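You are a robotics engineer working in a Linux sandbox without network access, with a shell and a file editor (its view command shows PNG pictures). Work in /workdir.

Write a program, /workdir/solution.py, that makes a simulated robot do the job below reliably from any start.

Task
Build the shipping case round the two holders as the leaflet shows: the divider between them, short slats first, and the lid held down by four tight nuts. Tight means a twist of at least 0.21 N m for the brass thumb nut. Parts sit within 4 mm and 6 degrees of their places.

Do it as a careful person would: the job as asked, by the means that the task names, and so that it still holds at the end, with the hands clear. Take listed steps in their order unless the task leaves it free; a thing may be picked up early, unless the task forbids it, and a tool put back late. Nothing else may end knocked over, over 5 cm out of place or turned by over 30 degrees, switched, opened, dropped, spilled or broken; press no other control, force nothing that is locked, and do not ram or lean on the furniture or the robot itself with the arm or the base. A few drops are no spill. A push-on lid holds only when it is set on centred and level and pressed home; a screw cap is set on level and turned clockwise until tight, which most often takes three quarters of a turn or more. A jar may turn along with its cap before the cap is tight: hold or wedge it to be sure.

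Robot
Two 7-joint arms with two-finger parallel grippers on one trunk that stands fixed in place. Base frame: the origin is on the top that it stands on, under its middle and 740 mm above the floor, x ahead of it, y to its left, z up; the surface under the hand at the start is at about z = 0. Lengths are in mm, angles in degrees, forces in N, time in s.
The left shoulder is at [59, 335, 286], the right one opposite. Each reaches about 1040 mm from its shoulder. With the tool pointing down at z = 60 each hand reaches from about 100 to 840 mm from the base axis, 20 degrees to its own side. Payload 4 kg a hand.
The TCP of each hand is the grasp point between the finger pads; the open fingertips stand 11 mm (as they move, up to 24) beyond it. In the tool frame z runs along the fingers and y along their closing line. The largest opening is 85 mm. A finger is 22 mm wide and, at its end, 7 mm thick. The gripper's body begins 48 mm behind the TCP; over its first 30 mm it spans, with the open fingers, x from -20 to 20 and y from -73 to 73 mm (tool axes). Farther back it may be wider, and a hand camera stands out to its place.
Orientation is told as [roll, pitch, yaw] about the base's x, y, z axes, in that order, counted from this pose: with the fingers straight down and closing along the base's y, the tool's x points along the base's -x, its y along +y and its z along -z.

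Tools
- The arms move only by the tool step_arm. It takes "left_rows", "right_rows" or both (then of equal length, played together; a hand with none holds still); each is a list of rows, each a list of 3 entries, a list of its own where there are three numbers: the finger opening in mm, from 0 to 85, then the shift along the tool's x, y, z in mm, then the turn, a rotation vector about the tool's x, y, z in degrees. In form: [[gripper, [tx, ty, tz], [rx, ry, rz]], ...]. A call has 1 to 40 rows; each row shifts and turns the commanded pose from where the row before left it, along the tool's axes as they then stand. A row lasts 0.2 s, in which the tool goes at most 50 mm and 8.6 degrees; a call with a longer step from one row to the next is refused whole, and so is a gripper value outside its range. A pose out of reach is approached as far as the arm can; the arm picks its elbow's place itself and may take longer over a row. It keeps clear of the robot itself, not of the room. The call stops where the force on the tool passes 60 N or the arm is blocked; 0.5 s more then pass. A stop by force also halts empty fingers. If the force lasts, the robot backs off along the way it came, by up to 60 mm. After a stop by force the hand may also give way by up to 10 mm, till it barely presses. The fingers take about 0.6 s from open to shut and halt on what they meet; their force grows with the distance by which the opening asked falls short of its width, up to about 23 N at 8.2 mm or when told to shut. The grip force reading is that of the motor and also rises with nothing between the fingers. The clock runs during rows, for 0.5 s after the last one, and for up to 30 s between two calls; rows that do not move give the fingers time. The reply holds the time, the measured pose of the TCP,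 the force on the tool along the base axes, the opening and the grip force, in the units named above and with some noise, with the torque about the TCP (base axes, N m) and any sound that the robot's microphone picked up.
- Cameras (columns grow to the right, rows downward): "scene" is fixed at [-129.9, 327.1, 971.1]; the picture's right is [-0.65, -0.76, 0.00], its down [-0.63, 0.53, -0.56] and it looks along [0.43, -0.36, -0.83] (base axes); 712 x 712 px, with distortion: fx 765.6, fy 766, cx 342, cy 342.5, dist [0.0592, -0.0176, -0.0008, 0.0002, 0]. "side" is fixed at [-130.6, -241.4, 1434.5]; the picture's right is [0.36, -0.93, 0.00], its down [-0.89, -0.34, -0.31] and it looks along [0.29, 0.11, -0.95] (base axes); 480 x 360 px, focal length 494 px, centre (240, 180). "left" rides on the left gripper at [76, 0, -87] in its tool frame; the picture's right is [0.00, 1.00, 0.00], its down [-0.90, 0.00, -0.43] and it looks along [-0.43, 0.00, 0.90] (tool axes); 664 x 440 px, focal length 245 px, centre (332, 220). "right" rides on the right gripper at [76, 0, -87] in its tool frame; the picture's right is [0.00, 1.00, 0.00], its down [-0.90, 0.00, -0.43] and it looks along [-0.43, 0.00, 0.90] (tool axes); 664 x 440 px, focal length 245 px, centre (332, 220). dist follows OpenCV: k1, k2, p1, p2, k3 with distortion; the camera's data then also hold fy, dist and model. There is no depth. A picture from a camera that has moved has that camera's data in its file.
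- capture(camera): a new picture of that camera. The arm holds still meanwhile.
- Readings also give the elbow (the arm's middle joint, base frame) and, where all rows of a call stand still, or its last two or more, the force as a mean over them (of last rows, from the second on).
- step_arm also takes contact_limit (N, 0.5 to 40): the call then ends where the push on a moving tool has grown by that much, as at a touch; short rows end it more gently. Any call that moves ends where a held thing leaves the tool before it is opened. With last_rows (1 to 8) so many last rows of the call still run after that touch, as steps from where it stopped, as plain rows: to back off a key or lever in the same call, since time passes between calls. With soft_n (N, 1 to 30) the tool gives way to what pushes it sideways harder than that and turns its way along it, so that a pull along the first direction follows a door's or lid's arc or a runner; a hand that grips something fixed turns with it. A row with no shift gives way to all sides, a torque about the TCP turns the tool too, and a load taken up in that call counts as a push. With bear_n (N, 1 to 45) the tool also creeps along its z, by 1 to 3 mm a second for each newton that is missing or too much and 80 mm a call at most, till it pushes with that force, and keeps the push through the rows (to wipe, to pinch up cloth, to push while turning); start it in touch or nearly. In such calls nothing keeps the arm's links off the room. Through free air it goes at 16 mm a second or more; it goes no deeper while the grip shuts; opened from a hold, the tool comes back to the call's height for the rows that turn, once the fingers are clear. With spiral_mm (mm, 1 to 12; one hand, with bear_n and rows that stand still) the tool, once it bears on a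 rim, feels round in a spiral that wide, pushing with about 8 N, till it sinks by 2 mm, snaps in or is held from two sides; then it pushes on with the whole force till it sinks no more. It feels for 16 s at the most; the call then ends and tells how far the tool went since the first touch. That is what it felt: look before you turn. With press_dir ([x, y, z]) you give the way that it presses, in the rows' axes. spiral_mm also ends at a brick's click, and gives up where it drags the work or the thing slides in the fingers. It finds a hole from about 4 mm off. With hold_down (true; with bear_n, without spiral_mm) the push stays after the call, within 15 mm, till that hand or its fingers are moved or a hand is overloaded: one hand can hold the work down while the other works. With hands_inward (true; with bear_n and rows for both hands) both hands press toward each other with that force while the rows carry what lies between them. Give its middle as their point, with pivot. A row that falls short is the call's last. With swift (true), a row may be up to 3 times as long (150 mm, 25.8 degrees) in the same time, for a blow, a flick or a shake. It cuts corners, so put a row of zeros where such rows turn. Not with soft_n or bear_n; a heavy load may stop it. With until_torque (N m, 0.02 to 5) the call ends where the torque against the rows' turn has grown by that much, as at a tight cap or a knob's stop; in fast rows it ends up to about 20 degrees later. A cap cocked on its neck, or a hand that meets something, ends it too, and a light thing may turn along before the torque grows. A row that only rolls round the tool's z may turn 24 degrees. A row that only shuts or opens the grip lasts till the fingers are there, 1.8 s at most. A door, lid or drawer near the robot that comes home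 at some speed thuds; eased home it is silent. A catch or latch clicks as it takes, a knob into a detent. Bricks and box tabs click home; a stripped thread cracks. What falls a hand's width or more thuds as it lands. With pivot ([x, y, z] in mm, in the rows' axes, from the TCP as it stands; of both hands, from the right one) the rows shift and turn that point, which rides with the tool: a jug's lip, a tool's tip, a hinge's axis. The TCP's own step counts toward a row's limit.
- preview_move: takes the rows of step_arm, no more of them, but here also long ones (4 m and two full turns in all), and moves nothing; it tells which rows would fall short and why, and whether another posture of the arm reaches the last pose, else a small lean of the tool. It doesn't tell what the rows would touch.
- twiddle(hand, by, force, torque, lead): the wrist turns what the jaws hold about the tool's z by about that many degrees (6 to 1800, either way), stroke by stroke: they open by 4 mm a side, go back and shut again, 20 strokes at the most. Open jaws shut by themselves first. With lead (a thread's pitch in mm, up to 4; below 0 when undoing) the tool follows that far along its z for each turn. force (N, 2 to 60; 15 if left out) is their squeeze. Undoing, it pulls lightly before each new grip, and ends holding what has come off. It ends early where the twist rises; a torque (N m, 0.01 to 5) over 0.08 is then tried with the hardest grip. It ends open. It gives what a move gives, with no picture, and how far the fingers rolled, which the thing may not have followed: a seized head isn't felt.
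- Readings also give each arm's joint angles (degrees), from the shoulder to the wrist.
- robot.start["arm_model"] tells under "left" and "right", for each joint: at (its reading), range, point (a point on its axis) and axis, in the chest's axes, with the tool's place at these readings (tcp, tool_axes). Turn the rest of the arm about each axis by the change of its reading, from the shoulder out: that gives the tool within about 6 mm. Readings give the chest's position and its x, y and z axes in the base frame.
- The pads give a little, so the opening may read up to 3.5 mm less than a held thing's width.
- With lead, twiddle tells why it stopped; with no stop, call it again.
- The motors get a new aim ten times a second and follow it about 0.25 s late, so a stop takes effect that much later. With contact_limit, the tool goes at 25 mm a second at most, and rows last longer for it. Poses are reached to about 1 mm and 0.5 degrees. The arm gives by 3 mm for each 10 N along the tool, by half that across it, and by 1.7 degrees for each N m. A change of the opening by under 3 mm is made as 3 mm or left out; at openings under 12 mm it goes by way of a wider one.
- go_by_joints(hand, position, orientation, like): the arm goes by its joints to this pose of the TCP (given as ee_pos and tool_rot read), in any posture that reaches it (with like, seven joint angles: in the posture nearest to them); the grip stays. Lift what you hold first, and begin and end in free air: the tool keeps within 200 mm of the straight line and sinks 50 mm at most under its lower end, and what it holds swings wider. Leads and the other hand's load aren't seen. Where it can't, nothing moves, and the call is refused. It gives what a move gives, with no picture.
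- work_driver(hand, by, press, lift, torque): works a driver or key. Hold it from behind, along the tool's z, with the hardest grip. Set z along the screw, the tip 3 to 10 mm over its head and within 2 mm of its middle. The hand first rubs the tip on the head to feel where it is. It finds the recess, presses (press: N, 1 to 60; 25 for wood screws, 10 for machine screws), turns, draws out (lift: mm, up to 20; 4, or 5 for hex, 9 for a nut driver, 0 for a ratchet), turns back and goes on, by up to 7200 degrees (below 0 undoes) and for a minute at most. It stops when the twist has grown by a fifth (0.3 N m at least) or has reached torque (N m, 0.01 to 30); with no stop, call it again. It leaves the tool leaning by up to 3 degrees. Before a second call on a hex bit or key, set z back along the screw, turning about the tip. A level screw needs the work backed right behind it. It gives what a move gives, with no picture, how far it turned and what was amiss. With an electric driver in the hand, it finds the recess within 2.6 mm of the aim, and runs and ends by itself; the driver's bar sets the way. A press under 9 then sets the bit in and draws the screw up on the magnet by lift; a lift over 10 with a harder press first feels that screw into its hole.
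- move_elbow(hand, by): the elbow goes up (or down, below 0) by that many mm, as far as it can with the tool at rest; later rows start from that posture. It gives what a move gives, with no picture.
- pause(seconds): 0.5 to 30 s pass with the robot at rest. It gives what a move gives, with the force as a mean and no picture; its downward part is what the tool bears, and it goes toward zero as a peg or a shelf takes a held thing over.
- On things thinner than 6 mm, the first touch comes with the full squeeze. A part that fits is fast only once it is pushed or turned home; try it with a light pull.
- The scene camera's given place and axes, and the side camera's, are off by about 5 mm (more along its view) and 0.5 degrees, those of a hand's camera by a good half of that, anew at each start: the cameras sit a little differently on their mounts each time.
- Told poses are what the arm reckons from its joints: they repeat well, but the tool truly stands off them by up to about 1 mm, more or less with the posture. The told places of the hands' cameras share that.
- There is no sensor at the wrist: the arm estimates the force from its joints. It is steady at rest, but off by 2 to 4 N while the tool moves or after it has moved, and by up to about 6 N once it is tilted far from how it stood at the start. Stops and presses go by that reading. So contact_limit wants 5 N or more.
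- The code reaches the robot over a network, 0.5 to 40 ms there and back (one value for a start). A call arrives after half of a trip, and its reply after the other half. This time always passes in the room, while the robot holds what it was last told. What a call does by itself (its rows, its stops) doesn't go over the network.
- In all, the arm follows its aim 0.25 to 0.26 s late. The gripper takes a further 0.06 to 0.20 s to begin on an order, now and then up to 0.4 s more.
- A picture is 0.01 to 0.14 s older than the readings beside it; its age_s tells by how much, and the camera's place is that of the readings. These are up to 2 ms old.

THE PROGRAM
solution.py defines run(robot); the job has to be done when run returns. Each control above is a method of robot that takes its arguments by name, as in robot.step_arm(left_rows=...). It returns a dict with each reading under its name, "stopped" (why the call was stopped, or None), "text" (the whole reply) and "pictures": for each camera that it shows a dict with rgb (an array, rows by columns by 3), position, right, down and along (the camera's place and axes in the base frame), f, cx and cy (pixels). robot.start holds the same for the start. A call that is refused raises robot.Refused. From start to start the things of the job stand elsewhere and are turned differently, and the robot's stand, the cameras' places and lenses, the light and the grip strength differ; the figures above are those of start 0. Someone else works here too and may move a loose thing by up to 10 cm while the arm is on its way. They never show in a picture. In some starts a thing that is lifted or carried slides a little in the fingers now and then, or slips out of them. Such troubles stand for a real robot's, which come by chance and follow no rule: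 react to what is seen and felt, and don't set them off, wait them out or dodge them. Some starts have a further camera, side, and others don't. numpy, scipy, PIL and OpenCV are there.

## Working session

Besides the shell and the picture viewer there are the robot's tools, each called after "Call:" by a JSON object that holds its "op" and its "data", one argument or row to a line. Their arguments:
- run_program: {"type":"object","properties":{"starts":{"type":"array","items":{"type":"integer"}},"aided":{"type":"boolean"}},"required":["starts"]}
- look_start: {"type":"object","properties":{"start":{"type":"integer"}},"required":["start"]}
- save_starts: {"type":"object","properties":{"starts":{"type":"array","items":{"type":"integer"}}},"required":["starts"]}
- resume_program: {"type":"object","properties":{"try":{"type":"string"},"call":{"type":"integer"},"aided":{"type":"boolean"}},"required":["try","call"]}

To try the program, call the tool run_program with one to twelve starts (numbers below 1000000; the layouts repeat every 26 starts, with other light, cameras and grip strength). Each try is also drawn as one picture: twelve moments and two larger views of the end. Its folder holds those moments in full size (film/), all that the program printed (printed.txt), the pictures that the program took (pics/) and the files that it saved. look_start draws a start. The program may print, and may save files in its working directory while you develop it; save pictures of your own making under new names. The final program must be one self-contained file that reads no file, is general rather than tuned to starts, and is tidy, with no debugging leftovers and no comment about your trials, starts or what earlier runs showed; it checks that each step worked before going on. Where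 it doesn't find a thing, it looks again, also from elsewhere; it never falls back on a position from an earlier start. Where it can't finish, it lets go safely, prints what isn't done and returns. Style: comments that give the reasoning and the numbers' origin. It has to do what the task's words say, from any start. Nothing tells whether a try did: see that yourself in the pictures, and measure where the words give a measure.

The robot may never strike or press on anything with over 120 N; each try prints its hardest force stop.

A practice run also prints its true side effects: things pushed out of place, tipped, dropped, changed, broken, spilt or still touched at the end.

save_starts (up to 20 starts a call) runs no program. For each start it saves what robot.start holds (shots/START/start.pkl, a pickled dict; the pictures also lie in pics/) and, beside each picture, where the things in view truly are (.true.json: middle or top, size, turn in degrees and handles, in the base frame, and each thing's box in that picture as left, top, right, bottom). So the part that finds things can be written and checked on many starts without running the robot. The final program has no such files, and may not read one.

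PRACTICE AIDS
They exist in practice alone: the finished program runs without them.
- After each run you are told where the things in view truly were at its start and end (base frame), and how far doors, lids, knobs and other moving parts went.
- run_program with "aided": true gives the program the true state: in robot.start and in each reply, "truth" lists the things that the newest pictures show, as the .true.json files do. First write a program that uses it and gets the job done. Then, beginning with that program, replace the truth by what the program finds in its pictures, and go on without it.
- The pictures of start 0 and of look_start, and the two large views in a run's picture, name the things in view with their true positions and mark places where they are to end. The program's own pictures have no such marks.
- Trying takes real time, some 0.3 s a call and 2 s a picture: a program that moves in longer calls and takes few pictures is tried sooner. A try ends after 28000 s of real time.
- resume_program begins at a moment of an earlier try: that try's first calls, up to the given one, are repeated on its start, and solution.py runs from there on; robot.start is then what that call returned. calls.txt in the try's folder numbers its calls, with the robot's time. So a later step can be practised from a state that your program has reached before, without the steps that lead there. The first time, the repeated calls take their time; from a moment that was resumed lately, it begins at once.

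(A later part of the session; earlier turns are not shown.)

```bash
cd /workdir && cat dev/p3_arm.py
```

```text
# ---------------------------------------------------------------- moving

DOWN = pose(pitch=180)                  # the tool's axes at roll, pitch and yaw zero
UPPER_ARM, FOREARM, WRIST = 421.0, 314.0, 310.0     # from the arm model; the last one ends at the TCP
TRAVEL_Z = ROD_TOP + 18                 # nothing on the table is taller than the rods
TOUCH = 8                               # N; the force reading is off by up to 4 N in motion


def lean_and_yaw(tool):
    """The tool's turn from straight down as a lean about a level axis (x, y) and then a yaw.
    Unlike roll and pitch, this stays well defined when the tool lies level."""
    x, y, z = (tool @ DOWN)[2, :3]
    lean = unit([y, -x, 0]) * np.degrees(np.arccos(np.clip(z, -1, 1)))
    level = tool @ DOWN @ twist(np.r_[0, 0, 0, -lean])
    return np.r_[lean[:2], np.degrees(np.arctan2(level[1, 0], level[0, 0]))]


class Trouble(Exception):
    """A step didn't go as planned. It may be tried again after a new look."""


class Arm:
    """One hand: where it is, what it holds, and how to move it and look with it."""

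    def __init__(self, robot, name):
        self.robot, self.name, self.side = robot, name, 1 if name == "left" else -1
        start = robot.start
        self.shoulder = np.add(start["chest position"], start["arm_model"][name]["point"][1])
        self.read(start)
        self.grip = float(np.clip(self.opening, 0, 85))
        self.holder = inverse(self.tool) @ camera_pose(start["pictures"][name])
        self.mount, self.calibrated = np.zeros(6), False
        self.load = None                # the part in the fingers, with its pose in the tool frame
        self.slipped_at = None          # where a part fell from them that hasn't been found yet
        self.keep_out = joined()        # the solids that stand higher than the rods

    def read(self, reply):
        self.tool = pose(*reply[self.name + "_ee_pos"], *reply[self.name + "_tool_rot"]) @ DOWN
        self.opening, self.joints = reply[self.name + "_grip_width"], reply[self.name + "_joint angles"]
        self.twist = -float(np.dot(reply[self.name + "_moment"], self.tool[:3, 2]))    # against a clockwise turn
        return reply

    def look(self):
        picture = self.robot.capture(camera=self.name)["pictures"][self.name]
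        return View(picture, self.holder, self.mount, self.opening, self.load.solids() if self.load else ())

    # ---- what the arm can reach

    def middle_yaw(self, tool):
        """The middle of the last joint's range lies 140 degrees round from the arm's own direction."""
        x, y, _ = carry(tool, -WRIST * Z) - self.shoulder
        return np.degrees(np.arctan2(y, x)) + 140 * self.side

    def yaw(self, tool):
        """The tool's yaw, counted within that range, so that no move winds past the joint's stop."""
        middle = self.middle_yaw(tool)
        return middle + (lean_and_yaw(tool)[2] - middle + 180) % 360 - 180

    def polar(self, tool):
        """The wrist's distance and bearing from the shoulder, seen from above; the TCP's height;
        and the tool's lean and yaw."""
        x, y, _ = carry(tool, -WRIST * Z) - self.shoulder
        return np.r_[np.hypot(x, y), np.degrees(np.arctan2(y, x)), tool[2, 3], lean_and_yaw(tool)[:2], self.yaw(tool)]

    def from_polar(self, distance, bearing, z, roll, pitch, yaw):
        tool = pose(z=z, yaw=yaw) @ twist([0, 0, 0, roll, pitch, 0]) @ DOWN
        wrist = self.shoulder + carry(pose(yaw=bearing), distance * X)
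        return shifted(tool, (wrist + WRIST * tool[:3, 2]) * (1, 1, 0))

    def strain(self, tool):
        """How near the pose is to the joints' limits; it is in reach below 1. The elbow's range
        keeps the wrist 243 to 734 mm from the shoulder, and the wrist bends by up to 117 degrees."""
        line = carry(tool, -WRIST * Z) - self.shoulder
        length, out = np.linalg.norm(line), unit(line)
        cosine = np.clip((FOREARM ** 2 + length ** 2 - UPPER_ARM ** 2) / (2 * FOREARM * length), -1, 1)
        forearm = out * cosine - unit(Z - out[2] * out) * np.sqrt(1 - cosine ** 2)
        bend = np.degrees(np.arccos(forearm @ tool[:3, 2]))
        return max(abs(length - 488) / 236, bend / 112, abs(self.yaw(tool) - self.middle_yaw(tool)) / 176)

    def bulk(self):
        """Points on the hand and its load, in the tool frame."""
        points = hand_points(round(self.opening))
        if self.load is None:
            return points
        shape = self.load.shape
        return np.vstack([points, carry(self.load.pose, np.vstack([shape.feet, shape.edges[::3, :3]]))])

    def aloft(self, tool):
        """The pose raised until fingers and load clear everything on the table."""
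        return shifted(tool, max(TRAVEL_Z - carry(tool, self.bulk())[:, 2].min(), 0) * Z)

    # ---- rows

    def between(self, start, end, shares):
        """Poses on the way from start to end, on an arc round the shoulder."""
        a, b = self.polar(start), self.polar(end)
        return [self.from_polar(*(a + share * (b - a))) for share in shares]

    def rows(self, way, step):
        """Rows along the poses, with a half step at each end for a gentle start and stop."""
        rows = []
        for start, end in itertools.pairwise(way):
            eighths = [untwist(inverse(a) @ b) for a, b in itertools.pairwise(self.between(start, end, np.arange(9) / 8))]
            count = int(np.ceil(8 * (np.linalg.norm(np.reshape(eighths, (8, 2, 3)), axis=2) / (step, 8.2)).max()))
            shares = [0, 1] if count < 2 else np.clip((np.arange(count + 2) - 0.5) / count, 0, 1)
            for a, b in itertools.pairwise(self.between(start, end, shares)):
                row = untwist(inverse(a) @ b)
                rows.append([self.grip, row[:3].tolist(), row[3:].tolist()])
        return rows

    def send(self, rows, **options):
        for first in range(0, len(rows), 40):
            reply = self.read(self.robot.step_arm(**{self.name + "_rows": rows[first:first + 40]}, **options))
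            if self.load and self.opening < self.load.shape.width - 4:
                name, self.load, self.slipped_at = self.load.shape.name, None, self.tool[:2, 3]
                raise Trouble(f"the {name} slipped out of the fingers")
            if reply["stopped"]:
                return reply["stopped"]
        return None

    def play(self, rows, **options):
        """Plays the rows; gives the reason if the tool didn't get to their end. Rows are always
        counted from the measured pose, so the joints' lag doesn't add up from move to move."""
        aim = functools.reduce(np.matmul, (twist(np.r_[shift, turn]) for _, shift, turn in rows), self.tool)
        stopped = self.send(rows, **options)
        miss = untwist(inverse(aim) @ self.tool)
        if stopped or (np.linalg.norm(miss[:3]) < 10 and np.linalg.norm(miss[3:]) < 3):
            return stopped
        self.send(self.rows([aim, self.tool], 47))      # only a stop calls the commanded pose back by itself
        return "out of reach"

    # ---- moves

    def move(self, *targets):
        """Through free air."""
        stopped = self.play(self.rows([self.tool, *targets], 47))
        if stopped:
            raise Trouble(f"the {self.name} hand didn't get where it was sent: {stopped}")

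    def feel(self, target, force=TOUCH):
        """Slowly toward the target; True if a touch ended the move."""
        return self.play(self.rows([self.tool, target], 5), contact_limit=force) is not None

        self.grip = float(opening)
        self.play([[self.grip, [0, 0, 0], [0, 0, 0]]])

    def roll(self, turn, lead=0.0, **options):
        """Turns the tool about its own z, following a thread of that lead; True if it was stopped."""
        count = int(abs(turn) // 23.9) + 1
        return self.play([[self.grip, [0, 0, lead * turn / 360 / count], [0, 0, turn / count]]] * count,
                         **options) is not None

    def route(self, start, end):
        """The way between two raised poses. The upper arm stands upright with the wrist some 270 mm
        from the shoulder; a turn made there winds the shoulder up, and swings the load against the
        arm's column. So wide turns are made farther out, as far as there is room."""
        a, b = self.polar(start), self.polar(end)
        ways = [[start, end]] if np.abs(a - b)[[1, 5]].max() < 30 else []
        for distance, lift in itertools.product((430, 380, 330), (0, 70, 140)):
            ways.append([start, *(self.from_polar(max(p[0], distance), p[1], p[2] + lift, *p[3:]) for p in (a, b)), end])
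        bulk = self.bulk()

        def room(tools):
            points = np.vstack([carry(tool, bulk) for tool in tools])
            return (min(clearance(points, self.keep_out), points[:, 2].min() - TRAVEL_Z + 35, 30)
                    - 300 * max(max(map(self.strain, tools)) - 1, 0))

        enough, rooms = room([start, end]) - 3, []
        for way in ways:
            rooms.append(room([tool for leg in itertools.pairwise(way) for tool in self.between(*leg, np.arange(16) / 16)]))
            if rooms[-1] > enough:
                break
        return ways[np.argmax(rooms)]

    def travel(self, target):
        """Up, across and down to the target."""
        if self.wound_up():
            self.unwind()
        way = [self.tool, *self.route(self.aloft(self.tool), self.aloft(target)), target]
        self.move(*(a for before, a in itertools.pairwise(way[:-1]) if differ(a, before) and differ(a, target)), target)

    def park(self):
        """To its own side, clear of where the other hand works."""
        rest = pose(420, 500 * self.side, 300, yaw=40 * self.side) @ DOWN
        if apart(self.tool, rest) > 30:
            self.travel(rest)

    # ---- the posture

    def last_joint(self, tool):
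        """About where the last joint stands at that pose in the usual posture."""
        return 20 - self.side * (self.yaw(tool) - self.middle_yaw(tool))

    def wound_up(self):
        """The arm picks its own elbow, and may come to stand with its shoulder turned half round, or
        with its wrist on the far side of the last joint's stop."""
        first, second, third, *_, last = self.joints
        return second < -15 or max(abs(first), abs(third)) > 145 or abs(last - self.last_joint(self.tool)) > 180

    def unwind(self):
        """Back to the usual posture. With the upper arm upright the first and third joints turn about
        the same line, so there they can be turned back without the hand swinging far."""
        _, bearing, *_, yaw = self.polar(self.tool)
        self.play(self.rows([self.tool, self.aloft(self.tool), self.from_polar(330, bearing, 430, 0, 0, yaw)], 47))
        target = self.from_polar(350, bearing, 430, 0, 0, bearing + 90 * self.side)
        try:
            self.read(self.robot.move_elbow(hand=self.name, by=100))
            self.read(self.robot.go_by_joints(
                hand=self.name, position=target[:3, 3].tolist(), orientation=angles(target @ DOWN).tolist(),
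                like=[float(-bearing * self.side), 5, 0, 80, 0, 95, float(self.last_joint(target))]))
        except self.robot.Refused as refusal:
            print(f"The {self.name} arm keeps its posture: {refusal}")
```

```bash
cd /workdir && sed -n 1,370p dev/p4_job.py
```

```text
# ---------------------------------------------------------------- planning

def pinch(bottom, top, width, tilt):
    """The tool on an upright bar: as deep as 3 mm over its bottom, so that the bar doesn't swing
    in the pads (which are 22 mm wide), and leaning by tilt with the pads centred on the bar."""
    tip = bottom + 3 + 11 * np.sin(np.radians(tilt))
    return pose(-(top - tip) / 2 * np.tan(np.radians(tilt)), 0, tip, pitch=tilt) @ DOWN @ pose(z=-tip_reach(width))


def grasps(shape, awkward):
    """Tool poses in the part's frame, each with a cost. A lean of about 20 degrees lifts the camera
    over the part, and lets the arm fold far enough to reach the table beside its own shoulder.
    The awkward ones are for a part that can't be had by the others."""
    turns, offsets = [pose(), pose(yaw=180)], (-30, 30) if awkward else (0,)
    if shape is HOLDER:                 # by a wide board, which leans outward
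        wall = pose(0, 35.6, 140, roll=-HOLDER_TAPER)
        return [(turn @ wall @ flip @ pose(pitch=tilt) @ DOWN, abs(tilt) / 30)
                for turn in turns for flip in turns for tilt in ((-15, 27) if awkward else (0, 15))]
    if shape is DIVIDER:
        return [(turn @ pose(z=DIVIDER_HEIGHT - 2, pitch=tilt) @ DOWN, 0)
                for turn in turns for tilt in ((-18, 18) if awkward else (0,))]
    if shape is NUT:
        return [(pose(yaw=yaw) @ pinch(-0.5, NUT_HEIGHT, shape.width, tilt), tilt / 15)
                for yaw in range(0, 360, 20) for tilt in ((15, 28) if awkward else (0,))]
    bottom, top = (LID_THICKNESS, HANDLE_TOP) if shape is LID else (0, SLAT_HEIGHT)
    return [(turn @ pose(x=offset) @ pinch(bottom, top, shape.width, tilt), abs(tilt - 20) / 25)
            for turn in turns for offset in offsets for tilt in (0, 10, 20, 27, 34)]


def odd_grasps(part):
    """Every way to close the fingers on a part, however it lies: the tool's pose in the part's
    frame, the width gripped, and a cost for leaning, for gripping off the middle and for a shallow grip."""
    middle = part.shape.edges[:, :3].mean(axis=0)
    for (hold, width), pitch, yaw, depth in itertools.product(part.shape.holds, range(0, 360, 15), (0, 180), (-1, 2.5, 6, 10)):
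        grasp = hold @ pose(pitch=pitch) @ pose(z=depth - tip_reach(width), yaw=yaw)
        yield grasp, width, 4 + 4 * (part.pose @ grasp)[2, 2] + np.linalg.norm(hold[:3, 3] - middle) / 50 + (10 - depth) / 8


def tipping_grasps(shape):
    """The ways to grip a fallen nut so that it can be set down a quarter turn nearer to upright: the tool's
    pose, a cost, and the nut as it is to rest then, both posed in its present frame. The tool leans one way
    to take it and the other way to set it down; both times a corner of the pads is 2 mm over the table."""
    k = NUT_SHAPES.index(shape)
    for yaw in range(0, 1 if shape.period else 360, 20):
        tipped = Part(NUT_SHAPES[k - 1], pose(yaw=yaw) @ NUT_LIES[k] @ inverse(NUT_LIES[k - 1]))
        for lean, flip in ((60, 0), (50, 0), (40, 180), (30, 180)):
            after, before = 2 + 11 * np.cos(np.radians(lean)), 2 + 11 * np.sin(np.radians(lean))
            tip = pose(yaw=yaw) @ pose(after - carry(NUT_LIES[k - 1], 10 * Z)[2], 0, before, pitch=lean)
            yield tip @ pose(z=tip_reach(shape.width), yaw=flip) @ DOWN, (60 - lean) / 20, tipped


def upward(tool):
    """The steepest way up in the plane of the pads: along it the fingers slide clear of a part."""
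    return unit(Z - tool[2, 1] * tool[:3, 1])


# meeting: where the hand holds the part out and the grasp by which the other one takes it, if it changes hands;
# tipped: how it is set down again, if it is a fallen nut
Plan = collections.namedtuple("Plan", "cost arm part grasp width opening meeting tipped", defaults=[None, None])


class Step:
    """One part to put in. seat is its pose in the case's frame; its underside meets what guides
    it at the height entry, and it is let go at the height release."""

    def __init__(self, shape, seat, entry, release=None):
        self.shape, self.seat, self.entry = shape, seat, entry
        self.release = seat[2, 3] if release is None else release


class Tightening:
    """A nut on its rod that is to be run down to its seat and tightened."""
    shape = None

    def __init__(self, seat):
        self.seat = seat


def leaflet_steps():
    steps = [Step(DIVIDER, pose(z=FLOOR_TOP), RAIL_TOP)]
    steps += [Step(HOLDER, pose(0, side * HOLDER_Y, FLOOR_TOP), BLOCK_TOP) for side in (1, -1)]
    # No finger fits beside the holders, so a slat is let go just over their rims, once the rods
    # are right through it; they guide it the rest of the way.
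    free = HOLDER_HEIGHT + FLOOR_TOP - 1
    for layer in range(3):
        z = FLOOR_TOP + 2 * layer * SLAT_HEIGHT
        steps += [Step(SHORT, pose(0, side * ROD_Y, z), ROD_TOP, free) for side in (1, -1)]
        steps += [Step(LONG, pose(side * ROD_X, 0, z + SLAT_HEIGHT, yaw=90), ROD_TOP, free) for side in (1, -1)]
    steps.append(Step(LID, pose(z=LID_SEAT, yaw=90), ROD_TOP))
    for x, y in RODS:
        steps += [Step(NUT, pose(x, y, THREAD_TOP), ROD_TOP), Tightening(pose(x, y, NUT_SEAT))]
    return steps


# x, y, z, pitch and yaw for the left hand, mirrored for the right one. The camera looks on its half
# of the table from all round, which is what shows how it is mounted.
SURVEY = [(400, 470, 270, 25, 10), (500, 400, 320, 15, 70), (420, 430, 290, 0, 150),
          (410, 250, 260, 10, 130), (330, 170, 270, 20, 60), (480, 130, 330, 20, 0)]
# How far a fit may move a part between the flat pads, if it is held fast and if it has slid
STEADY, SLID = (1.0, 0.7, 0.7, 0.3, 0.3, 0.4), (4, 1.0, 3, 0.3, 4, 0.5)
SEATED = (1.5, 1.5, 1, 0.5, 0.5, 1)     # the play that a part has in the case
ASTRAY = (3, 3, 3, 2, 2, 2)             # how far a fit may move a part that may lie any way
HOVER, STAND_OFF = 42, 130              # a hand pauses this far from a part, and from the other hand's
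STROKE = 330                            # the last joint's range is 350 degrees
BOARDS = [HOLDER, DIVIDER, LID, SHORT, LONG]        # the tall ones are looked for first, since they hide the others


# ---------------------------------------------------------------- the job

class Job:
    def __init__(self, robot):
        self.arms = [Arm(robot, "right"), Arm(robot, "left")]
        self.steps = leaflet_steps()    # those still to do
        self.case = None
        self.built = []                 # parts in the case, posed in its frame
        self.tight = []                 # tightenings that no later one has put in doubt
        self.loose = []                 # parts on the table
        self.fixed = joined()           # all else that takes up room
        self.stale = list(self.arms)    # the arms whose half of the table wants a new look
        self.busy = self.arms[0]
        self.taken_from = None          # where the part in the fingers lay, unless it has changed hands
        self.awaited = None             # the step whose part has been over its place, but not yet seen in it
        self.tried = []                 # the grasps that were tried for this step
        self.setbacks = 0               # of this step
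        # The arms' columns, the camera mast and the wall behind the table
        for x, y, _ in [arm.shoulder for arm in self.arms] + [(0, 0, 0)]:
            self.keep_clear_of(box((x - 50, x + 50), (y - 50, y + 50), (0, 340)))
        self.keep_clear_of(box((670, 900), (-1000, 1000), (0, 1000)))

    # ---- what is where

    def keep_clear_of(self, solid):
        self.fixed = joined(self.fixed, solid)
        for arm in self.arms:
            arm.keep_out = self.fixed

    def in_case(self):
        return moved(solids_of(self.built), self.case.pose)

    def obstacles(self, but=None):
        parts = [part for part in self.loose + [self.case] if part is not but]
        return joined(solids_of(parts), self.in_case(), self.fixed)

    def lying(self, shape):
        return [part for part in self.loose if part.shape.name == shape.name]

    def missing(self, shape):
        return sum(step.shape is shape for step in self.steps) - len(self.lying(shape))

    def lid_is_on(self):
        return any(part.shape is LID for part in self.built)

    def other(self, arm):
        return self.arms[arm is self.arms[0]]

    def make_way_for(self, arm):
        self.busy = arm
        self.other(arm).park()

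    def survey(self, arm):
        """Looks over the arm's half of the table and notes afresh what lies there. After each
        setback it looks from other places."""
        self.make_way_for(arm)
        arm.grip, views = 85.0, []
        aside = carry(pose(yaw=137 * self.setbacks), min(12 * self.setbacks, 36) * X)
        tools = [pose(x, y * arm.side, z, 0, pitch, yaw * arm.side) @ DOWN for x, y, z, pitch, yaw in SURVEY]
        if arm.slipped_at is not None:  # and from all round the place where something fell
            spot = pose(np.clip(arm.slipped_at[0], 340, 440), np.clip(arm.slipped_at[1], -520, 520), 310)
            middle = arm.middle_yaw(spot @ DOWN)
            tools += [spot @ pose(yaw=middle - turn * arm.side) @ pose(x=-90) @ DOWN for turn in range(150, -151, -60)]
        for tool in (shifted(tool, aside) for tool in tools):
            if arm.strain(tool) < 1:
                arm.travel(tool)
                views.append(arm.look())
        if not arm.calibrated:
            arm.mount, sightings = calibrate(views)
            if sightings < 25:
                raise Trouble(f"the {arm.name} camera saw too few holes to be calibrated")
            arm.calibrated = True
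            for view in views:
                view.camera = view.told @ twist(arm.mount)
        self.find_case(views)
        self.find_parts(arm, views)
        if self.other(arm).calibrated:  # both halves have been seen
            self.find_strays(views)
        step = self.awaited
        if step and self.in_place(step, views):     # and it has to be missing from everywhere else
            seat = self.case.pose @ step.seat
            self.loose = [part for part in self.loose if part.shape is not step.shape or apart(part.pose, seat) > 8]
            if self.missing(step.shape) > 0:
                self.finish(step)
        if all(self.missing(shape) <= 0 for shape in ([NUT] if self.lid_is_on() else BOARDS)):
            arm.slipped_at = None

    def find_case(self, views):
        fits, guesses = [], [part.pose for part in candidates(CASE, views, (230, 580, -300, 300), 6)]
        for guess in guesses + ([self.case.resting()] if self.case else []):
            guess = guess @ pose(yaw=180 * (guess[0, 0] < 0))       # it looks the same both ways round
            fits.append(fit(CASE, guess, views, solids=moved(solids_of(self.built), guess)))
        best = max(fits, key=lambda part: part.support, default=None)
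        if best is None or best.support < CASE.least:
            raise Trouble("the case wasn't found")
        if self.case is None:           # the leaflet stands behind it, a little to a side, and leans back
            fits = [fit(LEAFLET, pose(*best.pose[:2, 3] + (94, aside), pitch=30), views, (6, 6, 0.1, 0.1, 0.5, 1),
                        best.solids(), FAR) for aside in range(-80, 81, 8)]
            self.keep_clear_of(max(fits, key=lambda part: part.support).solids())
        self.case = best

    def find_parts(self, arm, views):
        middle = self.case.pose[1, 3]
        region = (110, 660, *sorted((middle - 110 * arm.side, 690 * arm.side)))
        self.loose = [part for part in self.loose if (part.pose[1, 3] - middle) * arm.side < 0]
        for shape in BOARDS + [NUT]:
            count = sum(step.shape is shape for step in self.steps)
            if count == 0:
                continue
            others = [part for part in self.loose if part not in self.lying(shape)]
            solids = joined(solids_of(others), self.in_case(), self.case.solids(), self.fixed)
            guesses = candidates(shape, views, region, 2 * count + 5)
            if self.lid_is_on():        # from now on a nut may have fallen
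                guesses += nut_candidates(views, region, solids)
            for part in detect(guesses, views, count, solids):
                self.loose = [old for old in self.loose if old in others or apart(old.pose, part.pose) > 12] + [part]

    def find_strays(self, views):
        """A part that is missing has fallen over, or onto something. There its edges may show poorly,
        so less is asked of them once the work has got stuck."""
        shapes = [shape for shape in BOARDS if self.missing(shape) > 0]
        strays = stray_edges(views, self.loose, self.obstacles()) if shapes else []
        leniency = 0.04 * np.clip(self.setbacks - 2, 0, 3)
        for shape in shapes:
            self.loose += detect_astray(shape, views, strays, self.missing(shape), self.obstacles(), leniency)
        if self.lid_is_on() and self.missing(NUT) > 0:
            x, y, _ = self.case.pose[:3, 3]
            guesses = nut_candidates(views, (x - PLATE_X, x + PLATE_X, y - PLATE_Y, y + PLATE_Y), self.obstacles(), NUT_SEAT)
            self.loose += detect(guesses, views, self.missing(NUT), self.obstacles())

    @staticmethod
    def locate_part(part, views, solids):
        """Brings the pose of a loose part up to date."""
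        new = fit(part.shape, part.resting(), views, ASTRAY if part.astray else LYING, solids, FAR)
        if new.support < part.shape.least - (0.2 if part.astray else 0.1) or woodenness(new, views, solids) < 0.6:
            raise Trouble(f"the {part.shape.name} isn't where it was")
        part.pose = new.pose

    def locate_case(self, views):
        """Brings the case's pose up to date. The newest picture has to bear that out by itself, if
        it shows enough, or else the case was moved after the others were taken."""
        solids = self.in_case()
        new = fit(CASE, self.case.resting(), views, solids=solids, reaches=FAR)
        support = new.support
        if len(views) > 1 and len(usable_edges(views[-1], CASE.edges, new.pose, solids)) > 40:
            support = fit(CASE, new.pose, views[-1:], (1, 1, 0.3, 0.1, 0.1, 0.5), solids, (2.5, 1.5, 1.5)).support
        if min(support, new.support) < CASE.least - 0.1:
            raise Trouble("the case isn't where it was")
        self.case = new

    @staticmethod
    def locate_load(arm):
        """Takes a picture and finds how the part now lies in the fingers. One picture tells little of
        its depth and swing between the pads, so it counts as unmoved unless another pose fits better,
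        and the more so the farther off that is."""
        view = arm.look()
        shape, held, inside = arm.load.shape, arm.load.pose, [view.in_hand()]
        best = fit(shape, held, inside, STEADY)
        down = unit(-arm.tool[2, :3] * (1, 0, 1))       # the way its weight draws it between the pads
        guesses = [pose(*slide * down + 12 * Z, pitch=swing) @ pose(z=-12) @ held
                   for slide in (0, 6, 12) for swing in ((0, -8, 8, -16, 16) if best.support < 0.6 else (0,))]

        def merit(part):
            change = np.linalg.norm(untwist(inverse(held) @ part.pose).reshape(2, 3), axis=1)
            return part.support - change @ (0.005, 0.025)

        other = max((fit(shape, guess, inside, SLID, reaches=(10, *FAR)) for guess in guesses), key=merit)
        if merit(other) > merit(best) + 0.08:
            best = other
        if best.support < 0.35:
            raise Trouble(f"the {shape.name} can't be made out in the fingers")
        arm.load, view.load = best, best.solids()
        return view

    # ---- taking a part from the table

    def tool_at(self, seat, held, height):
        """The tool's pose that has the held part over its seat, with its underside at that height."""
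        return self.case.pose @ shifted(seat, (height - seat[2, 3]) * Z) @ inverse(held)

    def seats(self, arm, step, held):
        """The part fits either way round (a nut any way): for each way that the arm can manage in
        this grip, its cost, the tool's yaw and the seat."""
        options = []
        solids = joined(self.case.solids(), self.in_case(), self.fixed)
        for yaw in range(0, 360, step.shape.period or 20):
            seat = step.seat @ pose(yaw=yaw)
            low, high = (self.tool_at(seat, held, z) for z in (step.release, TRAVEL_Z + 10))
            strain = max(arm.strain(low), arm.strain(high))
            if strain < 1 and clearance(carry(low, hand_points(round(step.shape.width) + 8)), solids) > 0.5:
                options.append((3 * strain ** 12, arm.yaw(high), seat))
        return options

    @staticmethod
    def easiest(seats, yaw):
        """Cost and pose of the best of the seats for a tool that comes from this yaw."""
        return min(((cost + abs(there - yaw) / 400, seat) for cost, there, seat in seats),
                   key=lambda option: option[0], default=(np.inf, None))

    def approaches(self, arm, part, grasp, width):
        """The finger openings that have room on the way to this grasp, each after its cost. The tool
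        leans by 63 degrees at most, which keeps the wrist and the forearm above the table's things."""
        frame = part.resting()
        tool = frame @ grasp
        if tool[2, 2] > -0.45 or carry(tool, hand_points(round(width)))[:, 2].min() < 1.5:
            return
        strain = max(arm.strain(tool), arm.strain(shifted(tool, TRAVEL_Z * Z)))
        if strain > 1:
            return
        cost = 3 * strain ** 12 + sum(3 * (not differ(tool, earlier)) + (apart(tool, earlier) < 20) / 2 for earlier in self.tried)
        way, solids = [shifted(tool, back * upward(tool)) for back in (0, HOVER / 2, HOVER)], self.obstacles(but=part)
        own = np.vstack([carry(inverse(there) @ frame, part.shape.edges[:, :3]) for there in way])
        for opening in {min(round(width) + spare, 85) for spare in (20, 13, 8, 6)}:
            points = np.vstack([carry(there, hand_points(opening)) for there in way])
            room = min(clearance(points, solids), (opening - width) / 2)
            # The fingers' tapered backs may nudge a neighbour by 2 mm.
            if room > -2 and points[:, 2].min() > 1.5 and clearance(own, hand_solids(opening)) > 1:
                yield cost + 7 / (room + 2.5), opening

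    def in_reach(self, arm, parts):
        """The parts on the arm's side of the case, or on it."""
        return [part for part in parts if arm.calibrated and (part.pose[1, 3] - self.case.pose[1, 3]) * arm.side > -110]

    def direct_plans(self, step, parts, awkward):
        """The ways for one hand to take one of the parts and set it in."""
        width = step.shape.width
        for arm in self.arms:
            near = self.in_reach(arm, parts)
            for grasp, cost in grasps(step.shape, awkward) if near else []:
                seats = self.seats(arm, step, inverse(grasp))
                for part in near if seats else []:
                    effort = cost + self.easiest(seats, arm.yaw(part.pose @ grasp))[0]
                    effort += 2 * (step.shape is NUT and step.seat[1, 3] * arm.side < 0)    # each hand its own rods
                    for more, opening in self.approaches(arm, part, grasp, width):
                        yield Plan(effort + more, arm, part, grasp, width, opening)

    def tipping_plans(self, nuts):
        """The ways to take one of the nuts that don't lie upright."""
        for arm in self.arms:
            for nut in self.in_reach(arm, nuts):
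                for grasp, cost, tipped in tipping_grasps(nut.shape):
                    for more, opening in self.approaches(arm, nut, grasp, NUT.width):
                        yield Plan(3 + cost + more, arm, nut, grasp, NUT.width, opening, tipped=tipped)

    def meetings(self, giver, grasp, opening, takes, shape):
        """The ways to pass a part that is held by this grasp to the other hand, which may use one of
        the takes: each a cost, the giver's pose and the take. The hands meet over the middle of the
        table, pointing down and toward each other, each with its wrist on its own side."""
        taker = self.other(giver)
        for take, cost in takes:
            room = min(clearance(carry(inverse(grasp) @ take @ pose(z=-back), hand_points(round(shape.width) + 20)),
                                 hand_solids(opening)) for back in (0, HOVER / 2))
            wrists = carry(grasp, -WRIST * Z) - carry(take, -WRIST * Z)
            if room < 10 or np.linalg.norm(wrists) < 220:
                continue
            turn = Rotation.align_vectors([giver.side * Y, -Z], [wrists, grasp[:3, 2] + take[:3, 2]], [np.inf, 1])[0]
            facing = twist(np.r_[0, 0, 0, turn.as_rotvec(degrees=True)]) @ pose(*-take[:3, 3])
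            for x, z, yaw in itertools.product((340, 420), (340, 420), (-30, 0, 30)):
                frame = pose(x, 0, z, yaw=yaw) @ facing
                strain = max(arm.strain(frame @ tool @ pose(z=-back)) for back in (0, STAND_OFF)
                             for arm, tool in ((giver, grasp), (taker, take)))
                if strain < 0.95:
                    yield cost + 3 * strain ** 6 + 20 / room + abs(yaw) / 100, (frame @ grasp, take)
```

```bash
cd /workdir && sed -n 371,720p dev/p4_job.py
```

```text
    def two_handed_plans(self, step, parts):
        """The best few ways for one hand to take a part as it can and pass it to the other."""
        for arm in self.arms:
            takes = [(take, cost + awkward) for awkward in (False, True) for take, cost in grasps(step.shape, awkward)
                     if self.seats(self.other(arm), step, inverse(take))]
            picks = [Plan(cost + more, arm, part, grasp, width, opening)
                     for part in self.in_reach(arm, parts) for grasp, width, cost in odd_grasps(part)
                     for more, opening in sorted(self.approaches(arm, part, grasp, width))[:1]]
            found = 0
            for plan in sorted(picks, key=lambda plan: plan.cost):
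                cost, meeting = min(self.meetings(arm, plan.grasp, plan.opening, takes, step.shape),
                                    key=lambda option: option[0], default=(0, None))
                if meeting:
                    yield plan._replace(cost=plan.cost + cost, meeting=meeting)
                    found += 1
                if found > 20:
                    break

    def plan(self, step):
        """The simplest plan with most room to spare; after setbacks the less simple ones count too.
        A part that has gone astray is taken first, since it may lie on the others."""
        parts = self.lying(step.shape)
        for group in ([part for part in parts if part.astray and self.setbacks < 4], parts):
            ready = [part for part in group if part.shape is step.shape]
            plans = list(self.direct_plans(step, ready, False))
            if not plans or self.setbacks > 1:
                plans += self.direct_plans(step, ready, True)
            if ready and (not plans or self.setbacks > 2):
                plans += self.two_handed_plans(step, ready)
            plans += self.tipping_plans([part for part in group if part not in ready])
            if plans:
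                return min(plans, key=lambda plan: plan.cost)
        raise Trouble(f"no {step.shape.name} can be had")

    def seize(self, arm, part, grasp, width, back, solids):
        """Closes the fingers on the part, coming from the direction back. It may have been moved since
        it was last seen, so it is found again from afar, from close by and between the open fingers."""
        def aim(distance=0):
            return shifted(part.pose @ grasp, distance * back)

        views = [arm.look()]
        self.locate_part(part, views, solids)
        if np.linalg.norm((aim(HOVER) - arm.tool)[:3, 3]) > 20:
            arm.move(aim(HOVER))
            views.append(arm.look())
            self.locate_part(part, views[-1:], solids)
            self.locate_part(part, views, solids)
        if arm.feel(aim()):
            raise Trouble(f"the fingers met something on the way to the {part.shape.name}")
        self.locate_part(part, [arm.look()] + views[-1:], solids)
        if np.linalg.norm((aim() - arm.tool)[:3, 3]) > 1.2:
            arm.feel(aim())
        arm.set_grip(0)
        if not -2.8 < arm.opening - width < 2.8 + width / 15:       # a tapered part is met where it is widest
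            raise Trouble(f"the fingers didn't close on the {part.shape.name}")
        # Closing has squared the part to the pads; only its place in their plane is as it was.
        x, _, z, _, swing, _ = untwist(inverse(arm.tool) @ aim())
        arm.load = Part(part.shape, pose(x, 0, z, pitch=swing) @ inverse(grasp))

    def pick(self, plan):
        arm, part, tool = plan.arm, plan.part, plan.part.resting() @ plan.grasp
        self.make_way_for(arm)
        self.tried.append(tool)
        self.loose.remove(part)
        arm.grip = float(plan.opening)
        arm.travel(arm.aloft(shifted(tool, HOVER * upward(tool))))
        self.seize(arm, part, plan.grasp, plan.width, upward(tool), self.obstacles())
        self.taken_from = part.pose
        if part.shape is DIVIDER and not part.astray:       # its stand stays behind
            self.keep_clear_of(box((-45, 45), (-18, 18), (-STAND_BOTTOM, 22), part.pose))
        way = [shifted(arm.tool, 25 * Z), arm.aloft(shifted(arm.tool, 30 * Z))]
        if not part.astray:
            arm.move(*way)
        elif arm.feel(way[-1], 2 * TOUCH):
            raise Trouble(f"the {part.shape.name} is caught on something")

    def hand_over(self, giver, tool, take):
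        """The giver holds its part out at that pose and the other hand takes it over."""
        taker = self.other(giver)
        giver.travel(tool)
        self.locate_load(giver)
        part = Part(giver.load.shape, giver.tool @ giver.load.pose, astray=True)
        try:
            taker.grip = part.shape.width + 20
            taker.travel(part.pose @ take @ pose(z=-STAND_OFF))
            self.seize(taker, part, take, part.shape.width, -taker.tool[:3, 2],
                       moved(hand_solids(round(giver.opening)), giver.tool))
            giver.load, self.taken_from, self.busy = None, None, taker
        finally:
            empty = taker if giver.load else giver
            empty.set_grip(min(empty.opening + 16, 85))
            empty.move(empty.tool @ pose(z=-STAND_OFF))
            empty.park()

    # ---- putting it in

    def vantages(self, arm, view, hover):
        """Poses near hover from which, with that from hover itself, the camera sees all four rods
        past the fingers and their load."""
        rods = carry(self.case.pose, [(x, y, z) for x, y in RODS for z in np.linspace(40, ROD_TOP - 2, 24)])
        corners = carry(arm.load.pose, 1.25 * arm.load.shape.feet)

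        def sight(tool):
            there = view.from_tool(tool)
            return (there.sees(rods, self.in_case()) / np.linalg.norm(rods - there.eye, axis=1)).reshape(4, -1).sum(1)

        tools = [shifted(hover, shift) for shift in itertools.product(*[(-150, -100, -50, 0, 50, 100, 150)] * 2, (15, 70))]
        tools = [tool for tool in tools if arm.strain(tool) < 0.97
                 and clearance(carry(tool, np.vstack([hand_points(20), corners])), self.fixed) > 30]
        sights, seen, chosen = [sight(tool) for tool in tools], sight(hover), []
        while tools and len(chosen) < 2 and (not chosen or seen.min() < 0.02):
            k = np.argmax([np.sum(np.sqrt(seen + more)) for more in sights])
            chosen.append(tools.pop(k))
            seen = seen + sights.pop(k)
        return sorted(chosen, key=lambda tool: apart(tool, arm.tool))

    def misfit(self, arm, seat):
        """How far the held part's feet are off their places sideways, and their heights."""
        feet = carry(inverse(self.case.pose) @ arm.tool @ arm.load.pose, arm.load.shape.feet)
        return np.linalg.norm((feet - carry(seat, arm.load.shape.feet))[:, :2], axis=1).max(), feet[:, 2]

    def line_up(self, arm, step):
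        """Brings the held part to just over where it begins to engage; gives the seat aimed at."""
        view = self.locate_load(arm)
        _, seat = self.easiest(self.seats(arm, step, arm.load.pose), arm.yaw(arm.tool))
        if seat is None:
            raise Trouble(f"the {step.shape.name} can't be brought to its place in this grip")
        views = []
        for tool in self.vantages(arm, view, self.tool_at(seat, arm.load.pose, TRAVEL_Z)):
            arm.travel(tool)
            views.append(arm.look())
        self.locate_case(views)
        self.awaited = step
        arm.travel(self.tool_at(seat, arm.load.pose, TRAVEL_Z))
        views.append(self.locate_load(arm))
        self.locate_case(views)
        if step.entry < ROD_TOP:
            if arm.feel(self.tool_at(seat, arm.load.pose, step.entry + 16)):
                raise Trouble(f"the {step.shape.name} met something on its way down")
            self.locate_case(views + [self.locate_load(arm)])
        # The joints stick by about 0.6 mm, so the aim is corrected in short moves that all go down.
        for gap in (9, 5, 3, 2):
            arm.feel(self.tool_at(seat, arm.load.pose, step.entry + gap))
            if gap < 9 and self.misfit(arm, seat)[0] < 0.8:
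                break
        return seat

    def insert(self, arm, step):
        """Lowers the held part onto what guides it and lets go; False if it didn't engage."""
        seat = self.line_up(arm, step)
        drops = step.release > step.seat[2, 3]
        for force in (TOUCH, 1.5 * TOUCH, 2 * TOUCH):
            arm.feel(self.tool_at(seat, arm.load.pose, step.release - (0 if drops else 3)), force)
            self.locate_load(arm)
            off, heights = self.misfit(arm, seat)
            if off < 4 and heights.max() < step.release + (8 if drops else 4):
                arm.load = None
                arm.set_grip(step.shape.width + 8)
                arm.move(arm.aloft(shifted(arm.tool, 30 * Z)))
                return True
            if off > 4 or heights.min() > step.entry - 4:
                break                   # it stands on the rim; if it only rubs, it is aimed anew and pushed on
        arm.feel(shifted(arm.tool, (step.entry + 5 - heights.min()) * Z), 2 * TOUCH)
        arm.move(arm.aloft(arm.tool))
        return False

    def in_place(self, step, views):
        """Whether the pictures show the step's part in the case. A slat may hang askew on the rods,
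        by 4 degrees at most, until the next layer lands on it."""
        hangs = itertools.product(np.arange(8, step.release - step.seat[2, 3] + 1, 8), (0, 3.5, -3.5))
        guesses = (self.case.pose @ step.seat @ pose(z=lift, pitch=lean) for lift, lean in [(0, 0), *hangs])
        return any(fit(step.shape, guess, views, SEATED, self.in_case()).support > 0.6 for guess in guesses)

    def put_in(self, step):
        plan = self.plan(step)
        self.pick(plan)
        while plan.tipped:
            plan.arm.load, self.taken_from = Part(plan.tipped.shape, plan.arm.load.pose @ plan.tipped.pose), None
            self.loose.append(self.put_back(plan.arm))
            self.clear_hands()
            plan = self.plan(step)
            self.pick(plan)
        if plan.meeting:
            self.hand_over(plan.arm, *plan.meeting)
        arm = self.busy
        if not any(self.insert(arm, step) for _ in range(4)):
            raise Trouble(f"the {step.shape.name} doesn't go in")
        if not self.in_place(step, [arm.look()]):
            arm.move(shifted(arm.tool, (-40, 0, 40)))
            if not self.in_place(step, [arm.look()]):
                raise Trouble(f"the {step.shape.name} isn't to be seen in its place")

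    # ---- the nuts

    @staticmethod
    def holds_fast(arm):
        """Turns the nut with the full grip, in small steps. Once it stands still, its corners (it is 2 mm
        wider over them, every 45 degrees) force the pads apart: then it has had all the twist that
        the fingers can give. Gives the greatest twist read, or None if the nut just turned on."""
        idle, twists = arm.twist, []
        arm.set_grip(0)
        narrowest = arm.opening
        while len(twists) < 7 or (len(twists) < 25 and max(twists[-2:]) > 0.3):
            arm.roll(7, THREAD_PITCH)
            twists.append(arm.twist - idle)
            if arm.opening > narrowest + 1.2:
                return max(twists)
            narrowest = min(narrowest, arm.opening)
        return None

    def locate_nut(self, step, views, play):
        """The nut on its rod, at whatever height; play is how far off the rod's place it may be."""
        guesses = [self.case.pose @ shifted(step.seat, lift * Z) for lift in (0, 4, THREAD_TOP - NUT_SEAT)]
        nut = max((fit(NUT, guess, views, (play, play, 4, 0.3, 0.3, 0.01), reaches=FAR)
                   for guess in guesses), key=lambda part: part.support)
        if nut.support < NUT.least - 0.1:
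            raise Trouble("the nut isn't to be seen on its rod")
        return nut.pose

    def tighten(self, step):
        """Runs the nut down and tightens it, in strokes as long as the wrist's range."""
        arm = max(self.arms, key=lambda arm: arm.side * step.seat[1, 3])
        self.make_way_for(arm)
        grasp = self.case.pose @ step.seat @ pinch(0.5, NUT_HEIGHT, NUT.width, 0)
        first_yaw = arm.middle_yaw(grasp) + STROKE / 2 + 8 * arm.side

        def turned():
            return (first_yaw - arm.yaw(arm.tool) + 10) % 360 - 10

        def look_from_both_sides():
            """Two pictures half a turn apart place the nut against the very axis that the hand turns about."""
            views = [arm.look()]
            arm.roll(-turned() if turned() > 130 else 180)
            return self.locate_nut(step, views + [arm.look()], 3)

        arm.grip = NUT.width + 9
        arm.travel(pose(*grasp[:3, 3] + 40 * Z, yaw=first_yaw - 180) @ DOWN)
        nut = look_from_both_sides()
        grasp = pose(*nut[:2, 3], grasp[2, 3], yaw=first_yaw) @ DOWN
        # Until it is about down by its height in the pictures, or the twist rises, it is just spun.
        free_strokes = int(360 * (nut[2, 3] + 0.5 - NUT_SEAT) / THREAD_PITCH // STROKE)
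        for stroke in range(12):
            if arm.feel(grasp):
                raise Trouble("the fingers met something beside the nut")
            reached = self.holds_fast(arm) if stroke >= free_strokes else arm.set_grip(0)
            if reached is not None:
                break
            if abs(arm.opening - NUT.width - 1) > 3:
                raise Trouble("the fingers didn't close on the nut")
            # The twist reading is noisy by up to 0.2 N m, so nothing less can end a stroke.
            if arm.roll(STROKE - turned(), THREAD_PITCH, until_torque=0.25):
                free_strokes = 0
            arm.set_grip(NUT.width + 9)
            arm.roll(-turned())
        else:
            raise Trouble("the nut doesn't get tight")
        arm.set_grip(NUT.width + 9)
        arm.move(shifted(arm.tool, 40 * Z))
        gap = look_from_both_sides()[2, 3] - NUT_SEAT
        print(f"A nut stands fast at {reached:.2f} N m, {gap:.1f} mm from its seat.")
        if gap > 3:
            raise Trouble("the nut binds before it is down")
        if stroke > 0:                  # it has drawn the stack together, which may have slackened the others
            self.steps += self.tight
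            self.tight = []

    # ---- the whole job

    def finish(self, step):
        self.steps.remove(step)
        self.awaited, self.tried, self.setbacks = None, [], 0
        if isinstance(step, Tightening):
            self.tight.append(step)
            next(part for part in self.built if part.shape is NUT and apart(part.pose, step.seat) < 1).pose = step.seat
        else:
            self.built.append(Part(step.shape, step.seat))
        if step.shape is LID:           # nuts are small and hide easily; now the table is clear
            self.stale = list(self.arms)

    def put_back(self, arm):
        """Sets the held part down where it was taken from, or else where there is most room, and gives it as
        it then lies. It goes down slowly all the way, since it may hang otherwise than is thought."""
        self.make_way_for(arm)
        solids, bulk, load = self.obstacles(), arm.bulk(), arm.load

        def merit(place):
            tool = place @ inverse(load.pose)
            return clearance(carry(tool, bulk), solids) - 300 * max(arm.strain(tool), arm.strain(arm.aloft(tool))) ** 8

        place = self.taken_from if self.taken_from is not None else max(
            (pose(x, y * arm.side, yaw=yaw) for x in range(250, 551, 60) for y in range(200, 501, 60)
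             for yaw in range(0, 360, 45)), key=merit)
        arm.travel(arm.aloft(place @ inverse(load.pose)))
        self.awaited = None
        arm.feel(shifted(place @ inverse(load.pose), -2 * Z))
        arm.load = None
        return Part(load.shape, place)

    def clear_hands(self):
        """Empties the hands and lifts them."""
        for arm in self.arms:
            if arm.load:
                self.put_back(arm)
            if arm.grip == 0:
                arm.set_grip(min(arm.opening + 9, 85))
            if differ(arm.tool, arm.aloft(arm.tool)):
                arm.move(arm.aloft(arm.tool))

    def attempt(self):
        """Does the next step, after a new look round if one is due."""
        try:
            self.clear_hands()
            while self.stale:
                self.survey(self.stale[0])
                self.stale = [arm for arm in self.stale if arm is not self.busy]
            step = self.steps[0]
            if isinstance(step, Tightening):
                self.tighten(step)
            else:
                self.put_in(step)
            self.finish(step)
        except (Trouble, self.arms[0].robot.Refused) as trouble:
            print(f"Looking again: {trouble}.")
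            self.setbacks += 1
            other = self.other(self.busy)
            self.stale = [self.busy, other] if other in self.stale or self.setbacks > 1 else [self.busy]

    def run(self):
        while self.steps and self.setbacks < 7:
            self.attempt()
        try:
            self.clear_hands()
            for arm in self.arms:
                arm.park()
        except Trouble as trouble:
            print(f"The hands couldn't be put away: {trouble}.")
        left = [step.shape.name if step.shape else "tightening of a nut" for step in self.steps]
        print(f"Not done: {', '.join(left)}." if left else "The case is built and its four nuts are tight.")


def run(robot):
    Job(robot).run()
```

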